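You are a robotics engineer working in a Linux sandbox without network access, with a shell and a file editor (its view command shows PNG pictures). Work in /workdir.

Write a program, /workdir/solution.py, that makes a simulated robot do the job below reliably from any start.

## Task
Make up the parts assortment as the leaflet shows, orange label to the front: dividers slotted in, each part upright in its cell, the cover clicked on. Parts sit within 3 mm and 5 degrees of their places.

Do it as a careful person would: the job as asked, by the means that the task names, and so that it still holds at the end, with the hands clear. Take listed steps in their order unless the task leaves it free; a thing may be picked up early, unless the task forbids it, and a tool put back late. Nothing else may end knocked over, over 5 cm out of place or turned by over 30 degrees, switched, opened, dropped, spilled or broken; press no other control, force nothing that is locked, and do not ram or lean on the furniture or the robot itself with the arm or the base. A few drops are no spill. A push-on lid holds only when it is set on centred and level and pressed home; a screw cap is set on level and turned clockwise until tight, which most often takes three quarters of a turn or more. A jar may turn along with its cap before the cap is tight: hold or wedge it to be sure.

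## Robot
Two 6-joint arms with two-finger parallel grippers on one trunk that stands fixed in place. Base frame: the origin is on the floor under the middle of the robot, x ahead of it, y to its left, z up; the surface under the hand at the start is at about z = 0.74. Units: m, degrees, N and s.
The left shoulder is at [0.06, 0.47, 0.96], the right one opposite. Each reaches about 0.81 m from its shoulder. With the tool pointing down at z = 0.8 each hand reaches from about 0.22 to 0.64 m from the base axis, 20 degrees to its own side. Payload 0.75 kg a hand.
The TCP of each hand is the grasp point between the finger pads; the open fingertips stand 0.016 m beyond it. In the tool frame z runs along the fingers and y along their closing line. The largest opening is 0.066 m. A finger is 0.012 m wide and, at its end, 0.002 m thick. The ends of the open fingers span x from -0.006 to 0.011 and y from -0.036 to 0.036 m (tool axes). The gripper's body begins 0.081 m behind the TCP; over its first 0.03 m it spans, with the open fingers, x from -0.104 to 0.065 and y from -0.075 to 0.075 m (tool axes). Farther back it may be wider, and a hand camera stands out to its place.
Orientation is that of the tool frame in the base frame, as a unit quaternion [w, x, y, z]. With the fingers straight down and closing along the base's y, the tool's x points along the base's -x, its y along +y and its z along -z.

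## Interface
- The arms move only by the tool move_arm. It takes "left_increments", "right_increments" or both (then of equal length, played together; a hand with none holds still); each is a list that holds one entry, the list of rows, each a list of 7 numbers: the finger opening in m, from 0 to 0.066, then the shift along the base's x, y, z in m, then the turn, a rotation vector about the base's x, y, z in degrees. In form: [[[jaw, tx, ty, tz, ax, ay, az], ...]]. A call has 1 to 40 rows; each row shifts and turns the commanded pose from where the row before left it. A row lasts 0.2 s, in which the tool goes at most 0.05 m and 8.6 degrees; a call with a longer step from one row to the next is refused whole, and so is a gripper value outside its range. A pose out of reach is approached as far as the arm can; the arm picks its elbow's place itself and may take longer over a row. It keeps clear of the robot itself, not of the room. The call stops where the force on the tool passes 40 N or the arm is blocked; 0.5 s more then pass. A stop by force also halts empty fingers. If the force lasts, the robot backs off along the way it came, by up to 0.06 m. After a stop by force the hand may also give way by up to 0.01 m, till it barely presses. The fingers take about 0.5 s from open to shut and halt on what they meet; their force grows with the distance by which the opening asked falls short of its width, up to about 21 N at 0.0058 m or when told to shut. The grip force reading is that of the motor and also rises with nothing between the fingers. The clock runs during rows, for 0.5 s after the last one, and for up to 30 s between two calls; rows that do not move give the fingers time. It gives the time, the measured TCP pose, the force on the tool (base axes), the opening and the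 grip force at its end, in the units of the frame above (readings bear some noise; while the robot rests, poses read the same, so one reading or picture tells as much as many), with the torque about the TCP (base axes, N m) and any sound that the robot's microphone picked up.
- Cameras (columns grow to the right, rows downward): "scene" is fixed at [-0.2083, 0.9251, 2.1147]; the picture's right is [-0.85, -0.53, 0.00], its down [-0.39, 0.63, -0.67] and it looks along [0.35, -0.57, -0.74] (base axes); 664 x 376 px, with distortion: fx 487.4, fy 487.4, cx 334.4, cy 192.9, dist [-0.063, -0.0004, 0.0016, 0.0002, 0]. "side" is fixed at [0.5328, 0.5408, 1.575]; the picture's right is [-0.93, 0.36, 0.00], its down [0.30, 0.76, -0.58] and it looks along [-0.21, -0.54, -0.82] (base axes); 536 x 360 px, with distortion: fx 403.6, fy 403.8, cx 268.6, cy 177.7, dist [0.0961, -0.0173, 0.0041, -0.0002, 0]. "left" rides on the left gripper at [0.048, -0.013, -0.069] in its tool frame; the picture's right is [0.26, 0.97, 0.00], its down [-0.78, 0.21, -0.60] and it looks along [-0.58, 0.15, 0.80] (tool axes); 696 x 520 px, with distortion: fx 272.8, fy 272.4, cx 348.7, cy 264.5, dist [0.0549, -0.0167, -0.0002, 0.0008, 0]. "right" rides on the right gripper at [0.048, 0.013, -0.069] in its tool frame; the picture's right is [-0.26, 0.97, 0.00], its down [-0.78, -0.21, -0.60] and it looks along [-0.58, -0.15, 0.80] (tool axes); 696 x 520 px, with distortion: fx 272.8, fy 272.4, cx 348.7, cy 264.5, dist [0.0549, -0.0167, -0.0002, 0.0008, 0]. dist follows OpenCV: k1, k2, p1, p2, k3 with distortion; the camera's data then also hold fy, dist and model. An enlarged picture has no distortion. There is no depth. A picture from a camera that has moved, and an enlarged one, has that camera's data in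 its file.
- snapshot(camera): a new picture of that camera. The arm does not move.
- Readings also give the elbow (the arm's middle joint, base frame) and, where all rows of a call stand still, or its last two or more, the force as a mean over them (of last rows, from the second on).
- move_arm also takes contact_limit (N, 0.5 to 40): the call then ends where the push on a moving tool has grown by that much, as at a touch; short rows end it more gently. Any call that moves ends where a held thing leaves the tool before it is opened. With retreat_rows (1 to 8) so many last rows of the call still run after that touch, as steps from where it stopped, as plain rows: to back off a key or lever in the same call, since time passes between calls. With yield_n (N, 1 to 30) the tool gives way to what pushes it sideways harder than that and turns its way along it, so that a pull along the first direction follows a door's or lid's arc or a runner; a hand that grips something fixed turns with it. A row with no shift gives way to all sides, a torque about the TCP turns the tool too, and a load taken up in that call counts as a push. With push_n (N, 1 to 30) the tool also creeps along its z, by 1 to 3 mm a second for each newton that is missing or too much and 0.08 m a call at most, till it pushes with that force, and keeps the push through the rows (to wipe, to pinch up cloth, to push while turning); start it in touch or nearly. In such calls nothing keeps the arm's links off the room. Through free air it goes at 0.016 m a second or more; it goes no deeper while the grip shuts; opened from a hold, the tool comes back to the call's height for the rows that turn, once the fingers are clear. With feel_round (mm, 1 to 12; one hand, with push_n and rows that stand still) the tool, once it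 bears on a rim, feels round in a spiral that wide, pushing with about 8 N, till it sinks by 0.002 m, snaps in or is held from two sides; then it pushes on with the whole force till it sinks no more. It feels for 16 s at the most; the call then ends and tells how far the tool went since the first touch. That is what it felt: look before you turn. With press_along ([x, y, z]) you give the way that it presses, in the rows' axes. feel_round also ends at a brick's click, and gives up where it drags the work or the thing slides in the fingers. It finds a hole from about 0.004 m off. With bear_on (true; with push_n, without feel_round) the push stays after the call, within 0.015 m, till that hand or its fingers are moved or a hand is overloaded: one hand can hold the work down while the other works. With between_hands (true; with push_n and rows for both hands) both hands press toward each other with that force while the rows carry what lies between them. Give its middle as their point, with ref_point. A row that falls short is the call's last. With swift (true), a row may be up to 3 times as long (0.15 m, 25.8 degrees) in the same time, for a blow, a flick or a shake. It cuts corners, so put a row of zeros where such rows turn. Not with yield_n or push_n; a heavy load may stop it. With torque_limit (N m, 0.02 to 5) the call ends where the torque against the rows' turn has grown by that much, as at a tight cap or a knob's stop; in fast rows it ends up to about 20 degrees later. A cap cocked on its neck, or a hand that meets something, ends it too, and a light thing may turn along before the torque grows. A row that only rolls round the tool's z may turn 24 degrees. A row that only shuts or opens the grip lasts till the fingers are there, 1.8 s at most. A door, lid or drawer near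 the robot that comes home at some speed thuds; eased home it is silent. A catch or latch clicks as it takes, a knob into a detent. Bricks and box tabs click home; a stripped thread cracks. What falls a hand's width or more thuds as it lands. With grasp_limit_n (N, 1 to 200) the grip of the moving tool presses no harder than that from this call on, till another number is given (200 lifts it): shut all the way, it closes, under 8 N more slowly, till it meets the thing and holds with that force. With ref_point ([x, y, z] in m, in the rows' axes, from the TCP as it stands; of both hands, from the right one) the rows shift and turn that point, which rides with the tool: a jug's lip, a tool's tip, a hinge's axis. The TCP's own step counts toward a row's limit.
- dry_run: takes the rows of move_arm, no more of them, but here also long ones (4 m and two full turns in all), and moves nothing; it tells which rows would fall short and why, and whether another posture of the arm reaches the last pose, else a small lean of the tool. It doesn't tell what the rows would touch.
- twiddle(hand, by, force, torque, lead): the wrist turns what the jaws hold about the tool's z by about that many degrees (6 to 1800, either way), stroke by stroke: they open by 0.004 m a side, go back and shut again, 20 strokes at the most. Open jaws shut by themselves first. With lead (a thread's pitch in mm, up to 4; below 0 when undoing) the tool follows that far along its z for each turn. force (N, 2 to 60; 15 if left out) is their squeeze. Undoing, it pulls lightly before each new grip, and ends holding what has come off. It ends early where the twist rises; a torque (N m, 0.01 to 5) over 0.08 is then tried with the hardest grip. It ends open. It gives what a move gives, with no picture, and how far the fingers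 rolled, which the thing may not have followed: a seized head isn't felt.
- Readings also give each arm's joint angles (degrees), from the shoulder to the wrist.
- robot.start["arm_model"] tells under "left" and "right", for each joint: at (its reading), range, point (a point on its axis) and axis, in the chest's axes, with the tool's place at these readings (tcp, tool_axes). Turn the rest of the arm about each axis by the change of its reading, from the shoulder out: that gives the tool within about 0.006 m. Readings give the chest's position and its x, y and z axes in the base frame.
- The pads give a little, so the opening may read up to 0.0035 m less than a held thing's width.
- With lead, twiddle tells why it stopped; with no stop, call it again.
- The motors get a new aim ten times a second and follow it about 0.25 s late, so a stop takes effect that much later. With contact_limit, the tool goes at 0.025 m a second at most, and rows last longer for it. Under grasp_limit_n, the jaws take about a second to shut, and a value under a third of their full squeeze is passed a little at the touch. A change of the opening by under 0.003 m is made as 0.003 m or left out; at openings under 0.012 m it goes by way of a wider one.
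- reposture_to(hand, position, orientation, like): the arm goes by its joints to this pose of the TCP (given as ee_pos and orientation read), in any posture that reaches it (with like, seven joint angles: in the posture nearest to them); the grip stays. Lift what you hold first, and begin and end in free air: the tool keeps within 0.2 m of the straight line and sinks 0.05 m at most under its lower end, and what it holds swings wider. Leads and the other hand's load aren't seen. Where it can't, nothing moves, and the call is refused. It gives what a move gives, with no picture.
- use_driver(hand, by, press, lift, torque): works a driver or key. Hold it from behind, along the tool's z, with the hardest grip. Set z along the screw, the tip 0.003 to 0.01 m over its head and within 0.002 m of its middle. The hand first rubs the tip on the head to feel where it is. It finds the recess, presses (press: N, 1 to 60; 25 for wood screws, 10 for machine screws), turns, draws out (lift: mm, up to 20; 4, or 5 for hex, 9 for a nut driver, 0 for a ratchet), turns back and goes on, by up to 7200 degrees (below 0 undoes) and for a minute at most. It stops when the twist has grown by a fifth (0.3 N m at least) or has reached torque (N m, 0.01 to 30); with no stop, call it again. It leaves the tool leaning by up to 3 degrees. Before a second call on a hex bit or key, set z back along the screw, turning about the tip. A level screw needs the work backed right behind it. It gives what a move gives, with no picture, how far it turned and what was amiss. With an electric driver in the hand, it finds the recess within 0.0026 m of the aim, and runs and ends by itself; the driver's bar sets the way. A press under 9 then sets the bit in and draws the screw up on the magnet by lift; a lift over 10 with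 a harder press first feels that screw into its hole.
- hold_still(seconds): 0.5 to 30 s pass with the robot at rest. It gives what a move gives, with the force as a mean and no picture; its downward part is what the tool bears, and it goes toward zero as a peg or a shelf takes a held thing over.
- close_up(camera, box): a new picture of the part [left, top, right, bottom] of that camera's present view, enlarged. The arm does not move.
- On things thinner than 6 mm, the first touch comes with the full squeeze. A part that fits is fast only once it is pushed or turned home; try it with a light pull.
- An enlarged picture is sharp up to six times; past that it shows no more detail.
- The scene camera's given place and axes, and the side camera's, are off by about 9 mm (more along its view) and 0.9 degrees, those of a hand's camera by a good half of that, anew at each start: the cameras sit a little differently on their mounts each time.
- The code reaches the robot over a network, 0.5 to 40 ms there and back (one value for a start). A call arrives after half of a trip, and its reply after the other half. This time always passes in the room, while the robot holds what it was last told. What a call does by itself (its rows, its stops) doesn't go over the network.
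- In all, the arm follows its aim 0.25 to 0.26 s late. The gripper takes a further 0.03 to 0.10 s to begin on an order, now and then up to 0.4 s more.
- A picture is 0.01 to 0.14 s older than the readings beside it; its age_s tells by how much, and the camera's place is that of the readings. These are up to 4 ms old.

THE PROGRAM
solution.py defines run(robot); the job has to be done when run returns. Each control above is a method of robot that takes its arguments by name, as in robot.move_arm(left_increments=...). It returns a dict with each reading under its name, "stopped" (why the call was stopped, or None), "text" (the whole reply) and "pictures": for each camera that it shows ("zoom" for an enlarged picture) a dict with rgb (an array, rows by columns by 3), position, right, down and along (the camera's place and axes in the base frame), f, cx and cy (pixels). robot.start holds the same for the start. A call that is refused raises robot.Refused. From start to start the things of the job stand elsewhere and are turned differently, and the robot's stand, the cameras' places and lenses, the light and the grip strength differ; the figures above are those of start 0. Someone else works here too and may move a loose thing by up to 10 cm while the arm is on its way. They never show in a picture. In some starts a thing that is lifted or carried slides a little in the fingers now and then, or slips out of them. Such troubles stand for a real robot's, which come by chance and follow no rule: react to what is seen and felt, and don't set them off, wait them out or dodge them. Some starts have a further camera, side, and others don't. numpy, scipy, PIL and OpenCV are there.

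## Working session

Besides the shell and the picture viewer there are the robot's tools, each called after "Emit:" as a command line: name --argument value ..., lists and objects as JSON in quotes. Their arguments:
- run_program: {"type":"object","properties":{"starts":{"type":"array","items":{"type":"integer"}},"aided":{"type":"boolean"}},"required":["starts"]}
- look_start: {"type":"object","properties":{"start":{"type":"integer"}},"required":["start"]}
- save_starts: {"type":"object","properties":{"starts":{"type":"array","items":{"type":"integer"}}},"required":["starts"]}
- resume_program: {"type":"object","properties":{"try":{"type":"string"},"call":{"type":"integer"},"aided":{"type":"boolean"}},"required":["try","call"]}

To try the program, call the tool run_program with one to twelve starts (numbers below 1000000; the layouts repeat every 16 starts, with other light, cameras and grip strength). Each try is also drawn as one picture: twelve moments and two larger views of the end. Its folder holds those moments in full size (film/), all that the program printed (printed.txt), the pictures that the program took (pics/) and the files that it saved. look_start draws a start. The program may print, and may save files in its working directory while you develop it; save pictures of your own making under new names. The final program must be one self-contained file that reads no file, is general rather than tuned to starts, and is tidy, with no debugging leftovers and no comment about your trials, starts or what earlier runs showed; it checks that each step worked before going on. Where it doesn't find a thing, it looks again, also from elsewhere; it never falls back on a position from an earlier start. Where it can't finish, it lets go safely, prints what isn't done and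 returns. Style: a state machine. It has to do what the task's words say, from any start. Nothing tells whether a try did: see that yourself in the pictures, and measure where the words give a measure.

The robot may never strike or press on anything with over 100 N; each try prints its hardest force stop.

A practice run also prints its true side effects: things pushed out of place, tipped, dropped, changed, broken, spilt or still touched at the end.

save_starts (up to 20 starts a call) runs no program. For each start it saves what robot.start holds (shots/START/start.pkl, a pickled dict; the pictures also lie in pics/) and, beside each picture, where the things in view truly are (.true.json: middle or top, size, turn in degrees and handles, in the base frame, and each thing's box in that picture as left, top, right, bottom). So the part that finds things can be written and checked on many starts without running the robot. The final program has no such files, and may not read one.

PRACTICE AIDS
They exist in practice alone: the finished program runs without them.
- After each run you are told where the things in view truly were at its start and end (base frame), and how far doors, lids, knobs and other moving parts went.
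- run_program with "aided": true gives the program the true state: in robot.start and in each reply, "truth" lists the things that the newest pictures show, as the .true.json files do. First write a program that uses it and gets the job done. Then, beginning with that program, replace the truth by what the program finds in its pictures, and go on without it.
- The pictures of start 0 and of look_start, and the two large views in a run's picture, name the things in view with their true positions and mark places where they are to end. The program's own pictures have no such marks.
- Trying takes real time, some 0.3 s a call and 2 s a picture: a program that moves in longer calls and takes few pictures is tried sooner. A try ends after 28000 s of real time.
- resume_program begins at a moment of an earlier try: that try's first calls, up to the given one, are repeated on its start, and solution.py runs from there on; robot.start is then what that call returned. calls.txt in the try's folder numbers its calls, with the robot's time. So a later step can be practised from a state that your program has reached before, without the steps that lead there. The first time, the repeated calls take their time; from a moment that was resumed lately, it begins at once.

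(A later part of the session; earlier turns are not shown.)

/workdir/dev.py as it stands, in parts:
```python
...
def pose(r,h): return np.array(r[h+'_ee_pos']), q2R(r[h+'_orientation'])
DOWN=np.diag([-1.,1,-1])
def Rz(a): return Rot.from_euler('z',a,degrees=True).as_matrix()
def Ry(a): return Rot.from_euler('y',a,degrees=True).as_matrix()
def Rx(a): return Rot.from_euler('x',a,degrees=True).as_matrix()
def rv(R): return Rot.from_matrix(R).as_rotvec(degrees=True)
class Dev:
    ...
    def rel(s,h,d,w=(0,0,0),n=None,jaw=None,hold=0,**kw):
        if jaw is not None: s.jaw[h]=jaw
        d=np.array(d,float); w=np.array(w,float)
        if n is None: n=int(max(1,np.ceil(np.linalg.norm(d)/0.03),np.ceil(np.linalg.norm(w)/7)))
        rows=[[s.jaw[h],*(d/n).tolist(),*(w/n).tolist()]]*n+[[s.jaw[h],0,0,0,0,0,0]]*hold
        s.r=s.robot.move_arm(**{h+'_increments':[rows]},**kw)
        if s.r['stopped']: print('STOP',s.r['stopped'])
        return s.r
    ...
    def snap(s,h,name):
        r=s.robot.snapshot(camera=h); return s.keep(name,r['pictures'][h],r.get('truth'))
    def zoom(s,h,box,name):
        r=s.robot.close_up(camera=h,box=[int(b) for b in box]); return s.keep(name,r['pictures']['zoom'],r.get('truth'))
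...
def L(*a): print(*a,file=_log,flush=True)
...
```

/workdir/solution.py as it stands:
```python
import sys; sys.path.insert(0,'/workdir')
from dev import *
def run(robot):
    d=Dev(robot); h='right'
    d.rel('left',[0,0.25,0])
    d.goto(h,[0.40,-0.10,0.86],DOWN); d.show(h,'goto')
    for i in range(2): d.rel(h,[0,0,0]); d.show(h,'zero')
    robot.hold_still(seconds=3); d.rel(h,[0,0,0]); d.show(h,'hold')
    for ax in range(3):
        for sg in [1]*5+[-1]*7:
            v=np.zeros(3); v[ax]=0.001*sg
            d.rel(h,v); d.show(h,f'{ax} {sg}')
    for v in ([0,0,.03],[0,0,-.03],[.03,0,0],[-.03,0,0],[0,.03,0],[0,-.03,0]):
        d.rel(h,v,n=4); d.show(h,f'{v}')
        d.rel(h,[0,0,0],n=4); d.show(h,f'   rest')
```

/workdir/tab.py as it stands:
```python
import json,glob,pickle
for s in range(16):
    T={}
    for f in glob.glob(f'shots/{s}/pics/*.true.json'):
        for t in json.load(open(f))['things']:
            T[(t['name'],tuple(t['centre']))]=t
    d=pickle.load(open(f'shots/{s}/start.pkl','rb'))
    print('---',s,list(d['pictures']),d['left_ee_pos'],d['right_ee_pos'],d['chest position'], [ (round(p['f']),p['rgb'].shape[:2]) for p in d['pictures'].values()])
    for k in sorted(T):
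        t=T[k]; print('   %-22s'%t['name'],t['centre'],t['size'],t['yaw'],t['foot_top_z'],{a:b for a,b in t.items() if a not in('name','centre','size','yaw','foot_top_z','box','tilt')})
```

Emit:
run_program --starts '[0]'

```text
start 0: the program ran to its end; ended at 51 s after 54 calls; force stops 0; side effects: none; picture: runs/005_start0/film.png
truly, at the start (base frame, m): grey assortment case middle [0.47, -0.013, 0.752], turned -99.0 degrees; long white divider middle [0.288, -0.311, 0.754], turned -78.0 degrees; long white divider middle [0.32, -0.305, 0.754], turned -78.0 degrees; short orange divider middle [0.352, -0.298, 0.754], turned -78.0 degrees; short orange divider middle [0.385, -0.291, 0.754], turned -78.0 degrees; silver capacitor middle [0.556, 0.236, 0.763], turned -10.0 degrees; red wire spool middle [0.304, 0.202, 0.758], turned -180.0 degrees; yellow transformer middle [0.317, -0.09, 0.759], turned 137.0 degrees; green pilot lamp middle [0.659, 0.236, 0.761], turned -3.0 degrees; copper choke middle [0.336, -0.175, 0.758], turned -39.0 degrees; pink capacitor middle [0.456, 0.279, 0.761], turned 85.0 degrees; gold heat sink middle [0.387, 0.206, 0.757], turned 107.0 degrees; cream rheostat middle [0.618, -0.088, 0.763], turned -10.0 degrees; fluted black knob middle [0.385, 0.133, 0.757], turned 127.0 degrees; clear cover middle [0.559, -0.349, 0.775], turned -92.0 degrees; divider stand middle [0.336, -0.301, 0.745], turned -78.0 degrees
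truly, at the end (base frame, m): grey assortment case middle [0.47, -0.013, 0.752], turned -99.0 degrees; long white divider middle [0.288, -0.311, 0.754], turned -78.0 degrees; long white divider middle [0.32, -0.305, 0.754], turned -78.0 degrees; short orange divider middle [0.352, -0.298, 0.754], turned -78.0 degrees; short orange divider middle [0.385, -0.291, 0.754], turned -78.0 degrees; silver capacitor middle [0.556, 0.236, 0.763], turned -10.0 degrees; red wire spool middle [0.304, 0.202, 0.758], turned -180.0 degrees; yellow transformer middle [0.317, -0.09, 0.759], turned 137.0 degrees; green pilot lamp middle [0.659, 0.236, 0.761], turned -3.0 degrees; copper choke middle [0.336, -0.175, 0.758], turned -39.0 degrees; pink capacitor middle [0.456, 0.279, 0.761], turned 85.0 degrees; gold heat sink middle [0.387, 0.206, 0.757], turned 107.0 degrees; cream rheostat middle [0.618, -0.088, 0.763], turned -10.0 degrees; fluted black knob middle [0.385, 0.133, 0.757], turned 127.0 degrees; clear cover middle [0.559, -0.349, 0.775], turned -92.0 degrees; divider stand middle [0.336, -0.301, 0.745], turned -78.0 degrees
```

```bash
cd /workdir; cat runs/005*/log.txt | sed 's/ 0.0659.*//'
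```

```text
goto t 4.3 [ 397.8 -105.4  858.2] [-0.5  0.3  0.1] [-7.2, -8.0, 0.9] [47.2, 35.0, 0.0, 77.2, -0.1, 68.3, 47.1]
zero t 5.0 [ 398.1 -104.8  858.3] [-0.3  0.2  0.1] [-6.5, -8.0, 0.3] [47.2, 35.2, 0.0, 77.0, -0.1, 68.3, 47.1]
zero t 5.7 [ 398.2 -104.6  858.4] [-0.3  0.2  0.1] [-6.4, -6.9, 0.1] [47.2, 35.2, 0.0, 77.0, -0.1, 68.3, 47.1]
hold t 9.9 [ 398.7 -104.1  858.5] [-0.3  0.1  0.1] [-5.8, -6.2, 0.4] [47.3, 35.2, 0.0, 76.8, -0.1, 68.3, 47.2]
0 1 t 10.6 [ 398.8 -104.   858.5] [-0.3  0.1  0.1] [-6.8, -8.2, 1.0] [47.3, 35.2, 0.0, 76.8, -0.1, 68.3, 47.2]
0 1 t 11.3 [ 399.5 -103.3  858. ] [-0.3  0.1  0.1] [-7.1, -7.8, -0.5] [47.3, 35.5, 0.0, 76.5, -0.1, 68.4, 47.2]
0 1 t 12.0 [ 399.8 -102.9  858.4] [-0.5  0.1  0.1] [-7.8, -7.6, -0.6] [47.3, 35.5, 0.0, 76.2, -0.1, 68.6, 47.2]
0 1 t 12.7 [ 399.8 -102.6  859.1] [-0.5  0.1  0.1] [-7.1, -8.1, 0.6] [47.3, 35.6, 0.0, 76.1, -0.1, 68.8, 47.2]
0 1 t 13.4 [ 400.7 -101.8  859.5] [-0.5  0.2  0.1] [-7.5, -8.3, -0.1] [47.3, 35.8, 0.0, 75.6, -0.1, 69.0, 47.2]
0 -1 t 14.1 [ 400.9 -101.6  859.6] [-0.3  0.1  0.1] [-3.5, -4.2, 1.3] [47.3, 35.8, 0.0, 75.6, -0.1, 69.0, 47.2]
0 -1 t 14.8 [ 401.2 -101.3  859.5] [-0.3  0.   0.1] [-1.0, -2.0, 0.0] [47.3, 35.8, 0.0, 75.6, -0.1, 68.9, 47.2]
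0 -1 t 15.5 [ 401.2 -101.2  859.3] [-0.2  0.   0.1] [0.2, -0.6, 1.1] [47.3, 35.8, 0.0, 75.6, -0.1, 68.8, 47.2]
0 -1 t 16.2 [ 401.1 -101.5  858.6] [-0.2  0.   0.1] [4.2, 4.0, 0.7] [47.3, 35.8, 0.0, 75.8, -0.1, 68.5, 47.2]
0 -1 t 16.9 [ 401.  -101.5  858.4] [-0.2  0.   0. ] [3.7, 3.9, 0.7] [47.3, 35.8, 0.0, 75.9, -0.1, 68.5, 47.2]
0 -1 t 17.6 [ 400.  -102.5  856.7] [-0.3  0.1  0. ] [5.5, 5.2, 0.2] [47.3, 35.8, 0.0, 76.2, -0.1, 68.3, 47.3]
0 -1 t 18.3 [ 399.9 -102.5  856.7] [-0.3  0.1 -0.1] [5.2, 5.4, -0.2] [47.3, 35.7, 0.0, 76.3, -0.1, 68.3, 47.4]
1 1 t 19.0 [ 399.1 -101.4  856.4] [-0.3  0.1 -0.1] [4.4, 4.1, 0.1] [47.4, 35.7, 0.0, 76.3, -0.1, 68.3, 47.5]
1 1 t 19.7 [ 398.4 -101.5  856.3] [-0.3  0.1 -0.1] [1.3, -0.3, -0.3] [47.5, 35.7, 0.0, 76.3, -0.1, 68.4, 47.6]
1 1 t 20.4 [ 397.9 -101.6  856.3] [-0.3  0.2 -0.1] [-1.7, -3.2, -0.5] [47.5, 35.7, 0.0, 76.3, -0.1, 68.5, 47.6]
1 1 t 21.1 [ 396.8 -100.9  856.4] [-0.5  0.3 -0.1] [-4.7, -6.0, -0.2] [47.7, 35.7, 0.0, 76.3, -0.1, 68.6, 47.7]
1 1 t 21.8 [ 396.2 -100.1  857. ] [-0.5  0.3 -0.1] [-6.1, -7.8, -0.3] [47.8, 35.7, 0.0, 76.2, -0.1, 68.6, 47.8]
1 -1 t 22.6 [396.4 -99.8 857. ] [-0.5  0.2 -0.1] [-1.6, -1.9, 1.1] [47.8, 35.7, 0.0, 76.2, -0.1, 68.6, 47.8]
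1 -1 t 23.2 [396.4 -99.8 857. ] [-0.5  0.2 -0.1] [-1.6, -1.6, 0.5] [47.8, 35.8, 0.0, 76.2, -0.1, 68.6, 47.8]
1 -1 t 23.9 [396.8 -99.2 856.9] [-0.3  0.1 -0.1] [3.1, 3.0, 0.4] [47.8, 35.7, 0.0, 76.2, -0.1, 68.4, 47.8]
1 -1 t 24.7 [396.8 -99.2 856.8] [-0.3  0.1 -0.1] [1.2, 1.1, 0.7] [47.8, 35.8, 0.0, 76.2, -0.1, 68.4, 47.8]
1 -1 t 25.4 [396.8 -99.7 856.1] [-0.3  0.1 -0.1] [3.6, 5.2, 0.3] [47.8, 35.7, 0.0, 76.4, -0.1, 68.2, 47.8]
1 -1 t 26.1 [396.6 -99.9 855.9] [-0.5  0.1 -0.1] [4.1, 5.9, 0.0] [47.8, 35.7, 0.0, 76.4, -0.1, 68.2, 47.8]
1 -1 t 26.8 [ 395.5 -101.   854.4] [-0.5  0.2 -0.1] [5.8, 6.8, -0.6] [47.8, 35.7, 0.0, 76.7, -0.1, 68.1, 47.8]
2 1 t 27.5 [ 395.3 -101.3  854.1] [-0.5  0.3 -0.1] [4.4, 6.8, -0.7] [47.8, 35.7, 0.0, 76.8, -0.1, 68.1, 47.8]
2 1 t 28.2 [ 394.9 -102.   853.4] [-0.7  0.3 -0.1] [7.0, 8.5, -2.4] [47.8, 35.7, 0.0, 77.0, -0.1, 68.1, 47.8]
2 1 t 28.9 [ 394.7 -102.1  853.4] [-0.7  0.3 -0.1] [7.0, 7.0, -1.8] [47.8, 35.7, 0.0, 77.0, -0.1, 68.1, 47.8]
2 1 t 29.6 [ 394.1 -102.8  853.5] [-0.9  0.6 -0.1] [3.8, 4.0, -2.6] [47.8, 35.7, 0.0, 77.0, -0.1, 68.4, 47.8]
2 1 t 30.3 [ 393.8 -103.3  853.6] [-1.   0.7 -0.1] [3.7, 5.4, -2.5] [47.7, 35.7, 0.0, 77.0, -0.1, 68.5, 47.8]
2 -1 t 31.0 [ 393.9 -103.2  853.7] [-0.9  0.6 -0.1] [5.4, 6.9, -2.1] [47.7, 35.6, 0.0, 77.0, -0.1, 68.5, 47.8]
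2 -1 t 31.7 [ 394.2 -103.   853.8] [-0.9  0.6 -0.1] [4.9, 5.8, -2.0] [47.7, 35.6, 0.0, 77.0, -0.1, 68.4, 47.8]
2 -1 t 32.4 [ 394.4 -102.8  853.9] [-0.8  0.5 -0.1] [3.4, 5.0, -2.3] [47.7, 35.6, 0.0, 77.0, -0.1, 68.3, 47.8]
2 -1 t 33.1 [ 394.6 -102.6  854. ] [-0.7  0.5 -0.1] [1.8, 4.0, -0.9] [47.7, 35.6, 0.0, 77.0, -0.1, 68.2, 47.8]
2 -1 t 33.8 [ 395.1 -102.2  854.2] [-0.6  0.3 -0.1] [4.4, 5.7, -0.9] [47.7, 35.6, 0.0, 77.1, -0.1, 68.0, 47.8]
2 -1 t 34.5 [ 395.3 -102.   854.2] [-0.5  0.3 -0.1] [2.6, 4.0, -0.7] [47.7, 35.6, 0.0, 77.1, -0.1, 67.9, 47.8]
2 -1 t 35.2 [ 395.6 -101.7  854. ] [-0.3  0.1 -0.1] [5.1, 6.2, 0.0] [47.7, 35.6, 0.0, 77.1, -0.1, 67.7, 47.8]
[0, 0, 0.03] t 36.5 [ 392.3 -105.3  873.3] [-1.5  1.1 -0.1] [-1.4, 0.4, -4.4] [47.7, 34.1, 0.0, 75.7, -0.1, 72.0, 47.8]
   rest t 37.8 [ 392.6 -105.2  874.1] [-1.4  1.1 -0.1] [-0.3, -0.1, -4.4] [47.7, 34.1, 0.0, 75.7, -0.1, 72.0, 47.8]
[0, 0, -0.03] t 39.1 [ 397.5 -100.3  862. ] [ 0.2 -0.5 -0.1] [1.1, 1.9, 2.4] [47.7, 34.8, 0.0, 76.9, -0.1, 67.8, 47.8]
   rest t 40.4 [ 397.3 -100.6  861.5] [ 0.2 -0.5 -0.1] [-0.2, 0.1, 3.3] [47.7, 34.8, 0.0, 77.0, -0.1, 67.8, 47.7]
[0.03, 0, 0] t 41.7 [ 423.  -103.9  855.3] [-0.5  0.1  0. ] [-8.5, -7.6, 0.6] [45.3, 38.8, 0.0, 70.9, -0.2, 70.6, 45.3]
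   rest t 43.0 [ 423.3 -103.8  855.3] [-0.5  0.1  0. ] [-7.9, -7.1, 0.3] [45.3, 38.9, 0.0, 70.8, -0.2, 70.6, 45.3]
[-0.03, 0, 0] t 44.3 [ 399.5 -105.2  847.7] [-0.8  0.5  0. ] [8.2, 8.7, -2.0] [47.1, 36.5, 0.0, 76.8, -0.1, 67.7, 47.1]
   rest t 45.6 [ 399.  -105.6  847.4] [-0.8  0.5  0. ] [7.7, 8.2, -1.8] [47.1, 36.4, 0.0, 77.0, -0.1, 67.6, 47.2]
[0, 0.03, 0] t 47.0 [396.  -78.3 855.5] [-0.3  0.1  0. ] [-7.0, -9.1, 1.0] [49.4, 39.0, 0.0, 70.6, -0.1, 70.9, 49.4]
   rest t 48.3 [396.3 -77.8 855.7] [-0.3  0.1  0. ] [-7.3, -8.4, -0.9] [49.4, 39.1, 0.0, 70.4, -0.1, 71.0, 49.5]
[0, -0.03, 0] t 49.6 [ 394.1 -101.6  848.2] [-0.8  0.5  0. ] [6.8, 9.3, -2.3] [47.8, 36.2, 0.0, 77.1, -0.2, 67.7, 47.9]
   rest t 50.9 [ 393.6 -102.5  847.9] [-0.9  0.5  0. ] [6.6, 8.4, -3.7] [47.8, 36.1, 0.0, 77.4, -0.2, 67.5, 47.9]
```

```bash
cd /workdir
cat >> dev.py <<'E'
SH={'left':np.array([0.06,0.47,0.96]),'right':np.array([0.06,-0.47,0.96])}
SG={'left':np.array([-1,1,1,-1,1,-1.]),'right':np.array([1,1,1,1,1,1.])}
def fk(h,q):
    q=np.array(q)*SG[h]
    A=Rz(q[0])@Ry(q[1]); p=SH[h]+A@[0.06,0,0.3]
    B=A@Ry(q[2]-90); p=p+B@[0.3,0,0]
    C=B@Rx(q[3])@Ry(q[4])@Rx(q[5]); p=p+C@[0.2,0,0]
    return p,C@np.array([[0,0,1],[0,1,0],[-1,0,0.]]).T.T@np.diag([1,1,1.])@np.diag([-1,1,1.])@np.diag([1,1,1.]) if 0 else C@np.array([[0,0,1],[0,1,0],[-1,0,0.]])
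def jq(r,h): a=r[h+'_joint angles']; return np.array([a[0],a[1],a[3],a[4],a[5],a[6]])
E
python3 - <<'E'
import os; os.chdir('/workdir')
from dev import *
for s in (0,5,15):
    d=pickle.load(open(f'shots/{s}/start.pkl','rb'))
    for h in('left','right'):
        a=d['arm_model'][h]['at']; q=[a[0],a[1],a[3],a[4],a[5],a[6]]
        p,R=fk(h,q); p0,R0=pose(d,h); print(q,(p-p0)*1000,rv(R@R0.T), d['arm_model'][h]['axis'][4],d['arm_model'][h]['axis'][6])
E
```

```text
[61.95, 27.87, 49.15, 0.05, 104.27, 61.67] [-0.0099 -0.6796 -0.4108] [-0.032   0.08   -0.0616] [-0.4583, 0.86, -0.2245] [0.0113, -0.0195, 0.9997]
[37.48, 10.67, 89.66, 0.0, 80.93, 37.18] [ 0.2907  0.0869 -0.243 ] [ 0.0377 -0.0296 -0.0439] [0.7807, 0.5987, -0.1793] [-0.0174, -0.0134, -0.9998]
[8.82, 6.84, 97.51, 0.04, 76.94, 8.69] [ 0.5081 -0.1208 -0.2837] [-0.0724  0.1352 -0.1195] [-0.9574, 0.1485, 0.2478] [0.0224, -0.0029, 0.9997]
[62.0, 27.2, 49.11, 0.04, 104.97, 61.67] [ 0.3554  0.3742 -0.3504] [ 0.0355  0.0655 -0.0047] [0.4561, 0.8579, 0.2366] [-0.0111, -0.0194, -0.9997]
[-33.06, 4.3, 104.18, -0.05, 73.08, -32.89] [ 0.4068  0.2954 -0.0611] [-0.008   0.0737 -0.0748] [-0.7949, -0.5173, 0.3169] [0.0231, 0.0141, 0.9996]
[49.81, 3.87, 82.58, 0.08, 94.62, 49.59] [ 0.0007  0.257  -0.3227] [ 0.0375  0.0654 -0.0042] [0.6441, 0.7625, 0.0618] [-0.0132, -0.0135, -0.9998]
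```

```bash
cd /workdir; python3 - <<'E'
s=open('dev.py').read()
i=s.index('def fk(h,q)')
s=s[:i]+'''TA=np.array([[0,0,1],[0,1,0],[-1,0,0.]])
def fk(h,q):
    q=np.array(q)*SG[h]
    A=Rz(q[0])@Ry(q[1]); p=SH[h]+A@[0.06,0,0.3]
    B=A@Ry(q[2]-90); p=p+B@[0.3,0,0]
    C=B@Rx(q[3])@Ry(q[4])@Rx(q[5]); p=p+C@[0.2,0,0]
    return p,C@TA
def ik(h,p,R):
    w=np.array(p)-0.2*R[:,2]-SH[h]; a=np.hypot(.06,.3); b=.3; off=np.degrees(np.arctan2(.06,.3))
    q0=np.degrees(np.arctan2(w[1],w[0])); r=np.hypot(w[0],w[1]); D=min(np.linalg.norm(w),a+b-1e-6)
    bend=np.degrees(np.arccos((D*D-a*a-b*b)/(2*a*b)))
    q1=np.degrees(np.arctan2(r,w[2]))-np.degrees(np.arccos((D*D+a*a-b*b)/(2*a*D)))-off; q2=bend+off
    M=(Rz(q0)@Ry(q1+q2-90)).T@R@TA.T
    e=Rot.from_matrix(M).as_euler('XYX',degrees=True)
    return np.array([q0,q1,q2,*e])*SG[h]
def jq(r,h): a=r[h+'_joint angles']; return np.array([a[0],a[1],a[3],a[4],a[5],a[6]])
class Arm:
    def __init__(s,d,h):
        s.d=d; s.h=h; s.p,s.R=pose(d.r,h); s.rec=[]
    def path(s,poses,jaw=None,**kw):
        if jaw is not None: s.d.jaw[s.h]=jaw
        rows=[]
        for p,R in poses:
            rows.append([s.d.jaw[s.h],*(p-s.p).tolist(),*rv(R@s.R.T).tolist()]); s.p,s.R=np.array(p),R
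        s.d.r=s.d.robot.move_arm(**{s.h+'_increments':[rows]},**kw)
        if s.d.r['stopped']: L('STOP',s.d.r['stopped'])
        s.rec.append((ik(s.h,s.p,s.R),{k:v for k,v in s.d.r.items() if k not in('pictures','text','truth')}))
    def to(s,p,R,n=None,hold=0,**kw):
        p=np.array(p,float); w=rv(R@s.R.T)
        if n is None: n=int(max(1,np.ceil(np.linalg.norm(p-s.p)/0.03),np.ceil(np.linalg.norm(w)/7)))
        s.path([(s.p+(p-s.p)*k/n,Rot.from_rotvec(w*k/n,degrees=True).as_matrix()@s.R) for k in range(1,n+1)]+[(p,R)]*hold,**kw)
    def toq(s,q,**kw): s.to(*fk(s.h,q),**kw)
    def qm(s): return ik(s.h,*pose(s.d.r,s.h))
    def qc(s): return ik(s.h,s.p,s.R)
    def show(s,tag=''):
        r=s.d.r; L(tag,r['time_s'],'qc-qm',(s.qc()-s.qm()).round(2),'qc-qr',(s.qc()-jq(r,s.h)).round(1),'dp',((pose(r,s.h)[0]-s.p)*1000).round(1),r[s.h+'_contact_force'])
'''
open('dev.py','w').write(s)
E
cat > solution.py <<'E'
import sys; sys.path.insert(0,'/workdir')
from dev import *
def run(robot):
    d=Dev(robot); h='right'; a=Arm(d,h)
    d.rel('left',[0,0.25,0])
    a.show('start')
    a.to([0.38,-0.12,0.90],DOWN); a.show('goto')
    q0=a.qc()
    for j in range(6):
        for v in [1,2,3,2.5,2,1.5,1,0.5,0,-1,-2,-1.5,-1,-.5,0]:
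            q=q0.copy(); q[j]+=v; a.toq(q); a.show(f'{j} {v:4}')
    pickle.dump(a.rec,open('rec.pkl','wb'))
E
python3 -c "
from dev import *
for h in SH:
  q=[30,20,70,10,80,-40]; print(ik(h,*fk(h,q)))"
```

```text
[ 30.  20.  70.  10.  80. -40.]
[ 30.  20.  70.  10.  80. -40.]
```

Emit:
run_program --starts '[0]'

```text
start 0: the program ran to its end; ended at 68 s after 92 calls; force stops 0; side effects: none; picture: runs/006_start0/film.png
truly, at the start (base frame, m): grey assortment case middle [0.47, -0.013, 0.752], turned -99.0 degrees; long white divider middle [0.288, -0.311, 0.754], turned -78.0 degrees; long white divider middle [0.32, -0.305, 0.754], turned -78.0 degrees; short orange divider middle [0.352, -0.298, 0.754], turned -78.0 degrees; short orange divider middle [0.385, -0.291, 0.754], turned -78.0 degrees; silver capacitor middle [0.556, 0.236, 0.763], turned -10.0 degrees; red wire spool middle [0.304, 0.202, 0.758], turned -180.0 degrees; yellow transformer middle [0.317, -0.09, 0.759], turned 137.0 degrees; green pilot lamp middle [0.659, 0.236, 0.761], turned -3.0 degrees; copper choke middle [0.336, -0.175, 0.758], turned -39.0 degrees; pink capacitor middle [0.456, 0.279, 0.761], turned 85.0 degrees; gold heat sink middle [0.387, 0.206, 0.757], turned 107.0 degrees; cream rheostat middle [0.618, -0.088, 0.763], turned -10.0 degrees; fluted black knob middle [0.385, 0.133, 0.757], turned 127.0 degrees; clear cover middle [0.559, -0.349, 0.775], turned -92.0 degrees; divider stand middle [0.336, -0.301, 0.745], turned -78.0 degrees
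truly, at the end (base frame, m): grey assortment case middle [0.47, -0.013, 0.752], turned -99.0 degrees; long white divider middle [0.288, -0.311, 0.754], turned -78.0 degrees; long white divider middle [0.32, -0.305, 0.754], turned -78.0 degrees; short orange divider middle [0.352, -0.298, 0.754], turned -78.0 degrees; short orange divider middle [0.385, -0.291, 0.754], turned -78.0 degrees; silver capacitor middle [0.556, 0.236, 0.763], turned -10.0 degrees; red wire spool middle [0.304, 0.202, 0.758], turned -180.0 degrees; yellow transformer middle [0.317, -0.09, 0.759], turned 137.0 degrees; green pilot lamp middle [0.659, 0.236, 0.761], turned -3.0 degrees; copper choke middle [0.336, -0.175, 0.758], turned -39.0 degrees; pink capacitor middle [0.456, 0.279, 0.761], turned 85.0 degrees; gold heat sink middle [0.387, 0.206, 0.757], turned 107.0 degrees; cream rheostat middle [0.618, -0.088, 0.763], turned -10.0 degrees; fluted black knob middle [0.385, 0.133, 0.757], turned 127.0 degrees; clear cover middle [0.559, -0.349, 0.775], turned -92.0 degrees; divider stand middle [0.336, -0.301, 0.745], turned -78.0 degrees
```

```bash
cd /workdir; cat runs/006*/log.txt | sed 's/qc-qr.*dp/dp/; s/  */ /g'
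```

```text
start 2.4 qc-qm [-0.03 0.09 -0.12 0.21 0.3 -0.07] dp [ 0.7 -0.1 0. ] [2.3, 2.1, 0.8]
goto 3.9 qc-qm [ 0.23 0.59 -1.37 0.06 0.21 0.09] dp [-2.4 -5.7 -1.9] [-6.7, -7.6, 0.1]
0 1 4.5 qc-qm [ 0.33 0.44 -1.17 0.18 0.88 -0.05] dp [ 0.8 -4.1 -2.1] [-1.0, -2.1, 0.3]
0 2 5.3 qc-qm [ 0.32 0.51 -1.32 0.08 0.73 0.02] dp [-0.3 -4.9 -2.3] [-5.0, -5.5, -0.9]
0 3 6.0 qc-qm [ 0.23 0.53 -1.32 0.17 0.77 -0.08] dp [-0.4 -4.4 -2.1] [-2.8, -3.6, -0.4]
0 2.5 6.7 qc-qm [-0.29 0.5 -1.27 0.17 0.75 -0.1 ] dp [-3.6 -1.5 -2.1] [-4.6, -4.6, -0.5]
0 2 7.4 qc-qm [-0.41 0.48 -1.22 0.17 0.72 -0.06] dp [-4.3 -0.8 -2. ] [-3.1, -3.5, 0.5]
0 1.5 8.1 qc-qm [-0.35 0.51 -1.27 0.09 0.84 0.07] dp [-4. -0.8 -2.1] [-1.9, -2.0, -0.3]
0 1 8.8 qc-qm [-0.54 0.5 -1.23 0.43 0.62 -0.19] dp [-4.7 -0.8 -1.9] [-2.9, -4.1, -0.9]
0 0.5 9.5 qc-qm [-0.6 0.46 -1.11 0.51 0.46 -0.24] dp [-4.9 -0.6 -1.7] [-3.7, -3.8, -1.2]
0 0 10.2 qc-qm [-0.56 0.45 -1.07 0.51 0.44 -0.27] dp [-4.6 -0.7 -1.6] [-3.4, -3.2, -1.6]
0 -1 10.9 qc-qm [-0.48 0.44 -1.09 0.51 0.46 -0.23] dp [-4.2 -1.1 -1.7] [-3.2, -2.3, -1.8]
0 -2 11.6 qc-qm [-0.51 0.4 -0.98 0.5 0.24 -0.28] dp [-4.5 -1. -1.5] [-4.7, -3.9, -1.3]
0 -1.5 12.3 qc-qm [-0.04 0.45 -1.04 0.59 0.32 -0.34] dp [-1.5 -3.9 -1.4] [-3.6, -4.3, -0.3]
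0 -1 13.0 qc-qm [ 0.21 0.43 -1.03 0.5 0.26 -0.34] dp [-0.4 -5.3 -1.5] [-3.5, -4.6, -0.8]
0 -0.5 13.7 qc-qm [ 0.14 0.46 -1.01 0.5 0.21 -0.33] dp [-0.7 -4.9 -1.2] [-4.7, -6.8, -1.0]
0 0 14.4 qc-qm [ 0.21 0.44 -0.96 0.5 0.18 -0.42] dp [-0.2 -5.2 -1.1] [-4.2, -6.0, -0.3]
1 1 15.1 qc-qm [ 0.18 0.77 -0.82 0.31 0.38 -0.27] dp [ 0.5 -3.3 2.4] [-3.4, -4.8, 0.7]
1 2 15.8 qc-qm [ 0.16 0.71 -0.85 0.34 0.25 -0.42] dp [-0.1 -3.6 1.8] [-3.2, -5.4, -0.2]
1 3 16.5 qc-qm [ 0.02 1. -0.84 0.49 0.63 -0.39] dp [ 0.7 -1.9 4.1] [-0.7, -0.7, 2.0]
1 2.5 17.2 qc-qm [ 0.05 0.47 -0.81 0.31 0.48 -0.4 ] dp [-0.3 -2.5 -0.1] [-2.0, -2.4, 0.0]
1 2 17.9 qc-qm [ 0.08 0.01 -0.95 0.31 0.57 -0.38] dp [-0.9 -3.4 -4.5] [-0.9, -0.6, -1.0]
1 1.5 18.6 qc-qm [ 0.09 -0.5 -0.93 0.31 0.41 -0.25] dp [-1.6 -4.3 -8.6] [0.3, -0.1, -2.8]
1 1 19.3 qc-qm [ 0.04 -0.8 -0.89 0.22 0.24 -0.38] dp [ -2.5 -4.4 -10.8] [2.4, 2.6, -3.4]
1 0.5 20.0 qc-qm [ 0.05 -0.79 -0.9 0.43 0.39 -0.44] dp [ -1.6 -4.5 -10.9] [2.7, 1.9, -2.9]
1 0 20.7 qc-qm [ 0.06 -1.01 -0.76 0.34 0.05 -0.4 ] dp [ -2.2 -4.8 -12. ] [0.9, 1.7, -4.2]
1 -1 21.4 qc-qm [ 0.07 -0.84 -0.8 0.25 0.38 -0.36] dp [ -1.5 -3.6 -10.9] [2.6, 2.4, -2.5]
1 -2 22.1 qc-qm [ 0.07 -1. -0.7 0.29 0.26 -0.37] dp [ -1.3 -3.6 -11.8] [1.9, 0.8, -3.1]
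1 -1.5 22.9 qc-qm [ 0.07 -0.38 -0.82 0.28 0.25 -0.25] dp [-1.4 -3.7 -7.2] [-1.8, -2.8, -2.8]
1 -1 23.6 qc-qm [ 0.01 0.09 -0.73 0.39 0.6 -0.35] dp [-0.1 -2.1 -2.9] [0.0, -0.7, 0.0]
1 -0.5 24.3 qc-qm [ 0.01 0.62 -0.77 0.3 0.54 -0.43] dp [-0.2 -1.9 1.3] [-1.8, -2.6, 0.5]
1 0 25.0 qc-qm [ 0.05 0.74 -0.76 0.29 0.58 -0.27] dp [ 0.2 -1.8 2.3] [-2.4, -3.2, 1.0]
2 1 25.7 qc-qm [ 0.09 0.73 -0.46 0.34 0.56 -0.26] dp [ 1.5 -1. 3.7] [1.0, 1.6, 2.7]
2 2 26.4 qc-qm [ 0.02 0.61 -0.15 0.46 0.38 -0.37] dp [ 2.1 -0.2 4.2] [1.1, 0.1, 2.4]
2 3 27.1 qc-qm [ 0.02 0.7 -0.45 0.32 0.54 -0.33] dp [ 1.1 -0.6 3.4] [1.9, 1.4, 3.1]
2 2.5 27.8 qc-qm [-0.03 0.67 -0.97 0.32 0.59 -0.38] dp [-1. -2.3 0.8] [-2.8, -4.0, 1.5]
2 2 28.5 qc-qm [-0.01 0.58 -1.15 0.32 0.36 -0.35] dp [-2.1 -3.8 -0.8] [-6.5, -6.3, -0.8]
2 1.5 29.2 qc-qm [ 0.02 0.63 -1.34 0.25 0.42 -0.42] dp [-2.7 -4.4 -1.4] [-5.4, -6.4, -0.9]
2 1 29.9 qc-qm [ 0.01 0.54 -0.97 0.37 0.2 -0.35] dp [-1.7 -3.7 -0.3] [-5.8, -6.7, -0.9]
2 0.5 30.6 qc-qm [ 0. 0.52 -1.23 0.3 0.22 -0.33] dp [-2.7 -4.5 -1.7] [-6.3, -7.5, -0.1]
2 0 31.3 qc-qm [ 0.03 0.52 -1.18 0.33 0.32 -0.31] dp [-2.1 -4.2 -1.5] [-6.2, -6.4, -0.4]
2 -1 32.0 qc-qm [-0.01 0.49 -1.28 0.55 0.41 -0.42] dp [-1.9 -4.6 -2.3] [-6.7, -6.3, -0.5]
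2 -2 32.7 qc-qm [ 0.02 0.48 -1.23 0.26 0.52 -0.29] dp [-1.9 -3.7 -2.2] [-5.4, -6.5, -1.4]
2 -1.5 33.4 qc-qm [ 0.03 0.44 -0.64 0.17 0.39 -0.26] dp [-0.4 -1.6 0.5] [-1.9, -1.8, 0.7]
2 -1 34.1 qc-qm [ 0.01 0.5 -0.21 0.33 0.08 -0.33] dp [ 0.6 -1. 3.1] [-0.4, -2.5, 0.7]
2 -0.5 34.8 qc-qm [ 0. 0.42 -0.6 0.4 0.8 -0.36] dp [ 1. -0.8 0.5] [3.7, 4.0, 0.3]
2 0 35.5 qc-qm [-0.03 0.48 -0.46 0.47 0.69 -0.41] dp [ 1.3 -0.5 1.7] [2.8, 3.1, 1.9]
3 1 36.2 qc-qm [-0.03 0.43 -0.45 0.51 0.52 -0.32] dp [ 1. -1. 1.4] [-1.6, -1.1, 1.8]
3 2 37.1 qc-qm [-0.02 0.43 -0.51 0.64 0.46 -0.37] dp [ 1. -1.8 1. ] [-2.3, -1.1, 1.8]
3 3 37.8 qc-qm [-0.06 0.4 -0.5 0.44 0.55 -0.46] dp [ 0.5 -0.9 0.8] [2.1, 1.6, 2.6]
3 2.5 38.5 qc-qm [-0.02 0.45 -0.6 0.03 0.67 -0.45] dp [-0.3 -0.2 0.7] [1.9, 1.2, 0.7]
3 2 39.2 qc-qm [-0.02 0.31 -0.37 0.29 0.3 -0.36] dp [ 0.2 -1. 0.7] [-2.2, -1.5, 0.6]
3 1.5 40.0 qc-qm [-0.01 0.32 -0.39 -0.21 0.31 -0.36] dp [-1. 0. 0.7] [-0.6, -1.4, 2.0]
3 1 40.6 qc-qm [-0.04 0.32 -0.44 0.25 0.56 -0.36] dp [ 0.3 -0.3 0.5] [1.0, 0.5, 1.8]
3 0.5 41.4 qc-qm [-0.03 0.45 -0.66 0.35 0.7 -0.32] dp [ 0.3 -1. 0.5] [1.3, 0.1, 0.1]
3 0 42.1 qc-qm [-0.05 0.41 -0.59 0.02 0.5 -0.4 ] dp [-0.9 -0.4 0.5] [-1.7, -0.9, 0.6]
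3 -1 42.8 qc-qm [-0.06 0.37 -0.53 0.39 0.42 -0.41] dp [-0. -1.2 0.5] [0.3, 0.3, 1.6]
3 -2 43.5 qc-qm [-0.07 0.39 -0.56 0.26 0.55 -0.37] dp [-0.2 -0.6 0.5] [0.5, 0.9, 1.7]
3 -1.5 44.2 qc-qm [-0.06 0.34 -0.5 0.67 0.46 -0.44] dp [ 0.8 -1.6 0.4] [1.5, -0.1, 0.3]
3 -1 44.9 qc-qm [-0.05 0.29 -0.45 0.48 0.5 -0.32] dp [ 0.7 -1. 0.2] [0.3, 1.4, 1.4]
3 -0.5 45.6 qc-qm [-0.07 0.4 -0.61 0.3 0.74 -0.34] dp [ 0.2 -0.4 0.3] [2.0, 2.6, 1.2]
3 0 46.3 qc-qm [-0.08 0.4 -0.64 0.6 0.12 -0.39] dp [-0.7 -2.7 0.2] [-5.6, -5.7, -0.5]
4 1 47.0 qc-qm [-0.01 0.35 -0.57 0.23 0.64 -0.31] dp [ 0.3 -0.7 0.1] [1.9, 3.6, 0.9]
4 2 47.7 qc-qm [ 0. 0.32 -0.57 0.27 0.78 -0.32] dp [ 0.7 -0.5 -0.2] [4.2, 3.6, 1.1]
4 3 48.4 qc-qm [-0.05 0.4 -0.69 0.39 0.84 -0.4 ] dp [ 0.5 -0.8 -0.2] [0.7, -0.2, 0.6]
4 2.5 49.1 qc-qm [-0.05 0.4 -0.69 0.4 0.49 -0.41] dp [-0.3 -1.7 -0.1] [0.6, -0.7, 0.3]
4 2 49.8 qc-qm [-0.08 0.3 -0.57 0.4 0.14 -0.44] dp [-1. -2. -0.3] [-2.0, -2.2, 0.1]
4 1.5 50.5 qc-qm [-0.05 0.39 -0.7 0.37 0.74 -0.4 ] dp [ 0.1 -1. -0.3] [3.3, 3.5, 0.8]
4 1 51.2 qc-qm [-0.04 0.31 -0.53 0.3 0.39 -0.37] dp [-0.2 -1.2 -0. ] [3.2, 3.0, 0.4]
4 0.5 51.9 qc-qm [-0.04 0.37 -0.66 0.32 0.29 -0.37] dp [-0.8 -2. -0.2] [0.6, -0.1, 1.6]
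4 0 52.6 qc-qm [-0.06 0.38 -0.67 0.43 0.36 -0.44] dp [-0.6 -2. -0.2] [0.2, 0.1, 0.5]
4 -1 53.3 qc-qm [-0.06 0.38 -0.68 0.39 0.09 -0.42] dp [-1.4 -2.6 -0.2] [-2.1, -1.8, 0.4]
4 -2 54.0 qc-qm [-0.04 0.3 -0.55 0.43 -0.14 -0.42] dp [-1.3 -3. -0.3] [-2.5, -3.4, 0.2]
4 -1.5 54.7 qc-qm [-0.04 0.3 -0.55 0.34 0.28 -0.39] dp [-0.5 -1.7 -0.3] [-2.0, -0.7, 0.3]
4 -1 55.4 qc-qm [-0.05 0.3 -0.62 0.34 0.85 -0.39] dp [ 0.5 -0.5 -0.5] [3.2, 5.4, 1.8]
4 -0.5 56.1 qc-qm [-0.09 0.24 -0.5 0.47 0.47 -0.47] dp [ 0.1 -1.1 -0.5] [-0.6, 0.9, 0.7]
4 0 56.8 qc-qm [-0.1 0.35 -0.71 0.27 0.59 -0.53] dp [-0.8 -1. -0.6] [-0.8, -0.1, 0.0]
5 1 57.5 qc-qm [-0.04 0.31 -0.66 0.42 0.25 0.25] dp [-0.7 -2.4 -0.7] [-0.6, -2.0, 1.0]
5 2 58.2 qc-qm [-0.04 0.33 -0.7 0.34 0.35 0.01] dp [-0.8 -2.1 -0.7] [-2.6, -2.1, -0.4]
5 3 59.0 qc-qm [-0.07 0.31 -0.68 0.37 0.67 0.18] dp [-0.1 -1.1 -0.8] [3.3, 1.7, 0.6]
5 2.5 59.7 qc-qm [-0.07 0.31 -0.68 0.37 0.67 -0.32] dp [-0.1 -1.1 -0.8] [1.9, 1.3, 0.7]
5 2 60.4 qc-qm [-0.05 0.35 -0.71 0.18 0.51 -0.4 ] dp [-0.9 -1.3 -0.6] [-1.8, -0.5, -0.3]
5 1.5 61.2 qc-qm [-0.08 0.32 -0.74 0.52 0.39 -0.82] dp [-0.7 -2.3 -1. ] [1.3, -0.5, 0.2]
5 1 61.9 qc-qm [-0.1 0.26 -0.66 0.42 0.29 -0.61] dp [-1. -2. -1.1] [-1.8, -3.2, 0.0]
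5 0.5 62.6 qc-qm [-0.08 0.28 -0.64 0.35 0.5 -0.96] dp [-0.5 -1.3 -0.8] [0.3, 0.9, 0.0]
5 0 63.3 qc-qm [-0.06 0.27 -0.59 0.25 0.23 -0.6 ] dp [-1.1 -1.7 -0.7] [-2.6, -2.6, 0.9]
5 -1 64.0 qc-qm [-0.09 0.29 -0.6 0.27 0.55 -0.83] dp [-0.5 -0.8 -0.6] [2.3, 2.1, -0.4]
5 -2 64.7 qc-qm [-0.03 0.28 -0.62 0.26 0.41 -0.52] dp [-0.6 -1.5 -0.7] [0.2, 1.0, 0.6]
5 -1.5 65.4 qc-qm [-0.04 0.26 -0.6 0.17 0.17 0. ] dp [-1.4 -1.8 -0.8] [-1.8, -2.2, -0.2]
5 -1 66.1 qc-qm [-0.05 0.3 -0.68 0.17 0.38 0.38] dp [-1.2 -1.5 -0.9] [0.9, 1.2, 0.2]
5 -0.5 66.8 qc-qm [-0.05 0.33 -0.74 0.18 0.56 0.43] dp [-0.9 -1.3 -0.9] [0.8, 0.7, -0.3]
5 0 67.6 qc-qm [-0.07 0.27 -0.63 0.43 0.26 -0.1 ] dp [-0.8 -2.1 -0.9] [-1.3, -2.3, -0.6]
```

```bash
cd /workdir
cat >> dev.py <<'E'
CAM={'left':np.array([0.048,-0.013,-0.069]),'right':np.array([0.048,0.013,-0.069])}
def camR(h):
    sg=1 if h=='left' else -1
    r=np.array([0.2588*sg,0.9659,0]); a=np.array([-0.579,0.155*sg,0.80]); a/=np.linalg.norm(a); a-=r*(r@a); a/=np.linalg.norm(a)
    return np.array([r,np.cross(a,r),a]).T
def proj(pic,P):
    Rc=np.array([pic['right'],pic['down'],pic['along']]); X=(np.atleast_2d(P)-pic['position'])@Rc.T
    x=X[:,:2]/X[:,2:]
    if 'dist' in pic:
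        k1,k2,p1,p2,k3=pic['dist']; r2=(x**2).sum(1); a,b=x.T
        x=x*(1+k1*r2+k2*r2*r2)[:,None]+np.c_[2*p1*a*b+p2*(r2+2*a*a),p1*(r2+2*b*b)+2*p2*a*b]
    return x*[pic['f'],pic.get('fy',pic['f'])]+[pic['cx'],pic['cy']]
def toolR(yaw,pitch): return Rz(yaw)@Ry(-pitch)@DOWN
def box_at(u,v,z):
    w,hh=696/z,520/z; l=np.clip(u-w/2,0,696-w); t=np.clip(v-hh/2,0,520-hh); return [l,t,l+w,t+hh]
def aim(h,target,dist,yaw,pitch,up=0):
    """tool pose whose camera sees target at dist, up degrees above the picture middle"""
    R=toolR(yaw,pitch); C=R@camR(h); ray=C@[0,-np.sin(np.radians(up)),np.cos(np.radians(up))]
    return np.array(target)-dist*ray-R@CAM[h],R
def truth(r,name): return [t for t in r['truth'] if t['name']==name] if isinstance(r['truth'],list) else [t for t in r['truth']['things'] if t['name']==name]
E
cat > solution.py <<'E'
import sys; sys.path.insert(0,'/workdir')
from dev import *
def run(robot):
    d=Dev(robot); h='right'; a=Arm(d,h); l=Arm(d,'left')
    l.to([0.30,0.35,1.0],DOWN)
    def view(name,t,dist,yaw,pitch,up,zs):
        p,R=aim(h,t,dist,yaw,pitch,up); L(name,p,ik(h,p,R))
        a.to(p,R,hold=1); pic=d.snap(h,name)
        for i,(P,z) in enumerate(zs):
            u,v=proj(pic,P)[0]; d.zoom(h,box_at(u,v,z),f'{name}_z{i}')
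    C=np.array([0.45,-0.103,0.755]); M=Rz(-86)
    W=lambda x,y: C+M@[x,y,0]
    view('c1',C,0.20,20,0,20,[(C,1.6),(W(.027,.075),5),(W(.08,.025),5),(W(.027,-.075),5)])
    view('c2',C,0.20,0,25,20,[(C,1.6),(W(0,-.08),2.5),(W(.027,.075),6),(W(.08,-.08),4)])
    view('c3',C,0.20,80,25,20,[(C,1.6),(W(-.08,.025),6),(W(.08,-.08),4)])
    S=np.array([0.368,-0.334,0.755]); a.to([0.36,-0.25,0.92],DOWN)
    view('s1',S,0.18,17,0,20,[(S,1.6),(S+Rz(-73)@[0.027,-0.048,0],5),(S+Rz(-73)@[0.075,-0.048,0],5)])
    view('s2',S,0.16,17,30,15,[(S,1.6),(S+Rz(-73)@[0.027,-0.048,0],5),(S+Rz(-73)@[0.075,-0.048,0],5),(S+Rz(-73)@[0.05,0.03,0],4)])
    view('s3',S,0.18,95,10,20,[(S,1.6),(S+Rz(-73)@[0.045,0,0],3)])
    V=np.array([0.538,-0.313,0.78]); a.to([0.45,-0.31,0.95],DOWN)
    view('v1',V,0.22,0,0,15,[(V,1.6),(V+[0,0,.02],4)])
    view('v2',V,0.22,-50,15,15,[(V,1.6),(V+[0,0,.02],4)])
    a.to([0.50,-0.12,0.98],toolR(15,25),hold=1); d.snap(h,'leaf')
    a.to([0.33,-0.12,0.93],toolR(0,0))
    l.to([0.33,0.10,0.90],toolR(-90,45),hold=1); pic=d.snap('left','g1'); u,v=proj(pic,[0.33,-0.12,0.97])[0]; d.zoom('left',box_at(u,v,2),'g1_z0')
    a.to([0.33,-0.12,0.93],toolR(90,0),hold=1); pic=d.snap('left','g2'); d.zoom('left',box_at(u,v,2),'g2_z0')
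E
```

```text
(no output)
```

Emit:
run_program --starts '[10]'

```text
start 10: the program ran to its end; ended at 38 s after 52 calls; force stops 0; side effects: none; picture: runs/007_start10/film.png
truly, at the start (base frame, m): grey assortment case middle [0.45, -0.103, 0.752], turned -86.0 degrees; long white divider middle [0.32, -0.349, 0.754], turned -73.0 degrees; long white divider middle [0.352, -0.339, 0.754], turned -73.0 degrees; short orange divider middle [0.383, -0.329, 0.754], turned -73.0 degrees; short orange divider middle [0.415, -0.32, 0.754], turned -73.0 degrees; silver capacitor middle [0.486, 0.128, 0.763], turned -64.0 degrees; red wire spool middle [0.311, 0.24, 0.758], turned 133.0 degrees; yellow transformer middle [0.567, 0.036, 0.759], turned -22.0 degrees; green pilot lamp middle [0.444, 0.037, 0.761], turned -52.0 degrees; copper choke middle [0.392, 0.374, 0.758], turned 10.0 degrees; pink capacitor middle [0.418, 0.157, 0.761], turned -98.0 degrees; gold heat sink middle [0.316, 0.02, 0.757], turned -146.0 degrees; cream rheostat middle [0.491, 0.237, 0.763], turned 61.0 degrees; fluted black knob middle [0.621, 0.246, 0.757], turned 24.0 degrees; clear cover middle [0.538, -0.313, 0.775], turned -89.0 degrees; divider stand middle [0.368, -0.334, 0.745], turned -73.0 degrees
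truly, at the end (base frame, m): grey assortment case middle [0.45, -0.103, 0.752], turned -86.0 degrees; long white divider middle [0.32, -0.349, 0.754], turned -73.0 degrees; long white divider middle [0.352, -0.339, 0.754], turned -73.0 degrees; short orange divider middle [0.383, -0.329, 0.754], turned -73.0 degrees; short orange divider middle [0.415, -0.32, 0.754], turned -73.0 degrees; silver capacitor middle [0.486, 0.128, 0.763], turned -64.0 degrees; red wire spool middle [0.311, 0.24, 0.758], turned 133.0 degrees; yellow transformer middle [0.567, 0.036, 0.759], turned -22.0 degrees; green pilot lamp middle [0.444, 0.037, 0.761], turned -52.0 degrees; copper choke middle [0.392, 0.374, 0.758], turned 10.0 degrees; pink capacitor middle [0.418, 0.157, 0.761], turned -98.0 degrees; gold heat sink middle [0.316, 0.02, 0.757], turned -146.0 degrees; cream rheostat middle [0.491, 0.237, 0.763], turned 61.0 degrees; fluted black knob middle [0.621, 0.246, 0.757], turned 24.0 degrees; clear cover middle [0.538, -0.313, 0.775], turned -89.0 degrees; divider stand middle [0.368, -0.334, 0.745], turned -73.0 degrees
```

```bash
cd /workdir; cat > mont.py <<'E'
import sys,cv2,numpy as np,os
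# mont.py out cols scale files...
out,cols,sc=sys.argv[1],int(sys.argv[2]),float(sys.argv[3]); ims=[]
for f in sys.argv[4:]:
    im=cv2.imread(f); W,H=int(696*sc),int(520*sc); k=min(W/im.shape[1],H/im.shape[0])
    im=cv2.resize(im,None,fx=k,fy=k,interpolation=cv2.INTER_AREA if k<1 else cv2.INTER_CUBIC)[:H,:W]
    c=np.zeros((H,W,3),np.uint8); c[:im.shape[0],:im.shape[1]]=im
    cv2.putText(c,os.path.basename(f)[:-4],(4,14),0,0.45,(0,255,255),1); ims.append(c)
while len(ims)%cols: ims.append(ims[0]*0)
cv2.imwrite(out,np.vstack([np.hstack(ims[i:i+cols]) for i in range(0,len(ims),cols)]))
E
R=runs/007_start10; python3 mont.py my/m1.png 2 1 $R/c1_z0.png $R/c1_z1.png $R/c2_z1.png $R/c2_z2.png $R/c2_z3.png $R/c3_z1.png;  python3 mont.py my/m2.png 2 1 $R/s1_z1.png $R/s2_z0.png $R/s2_z1.png $R/s2_z2.png $R/s2_z3.png $R/s3_z1.png
```

```text
(no output)
```

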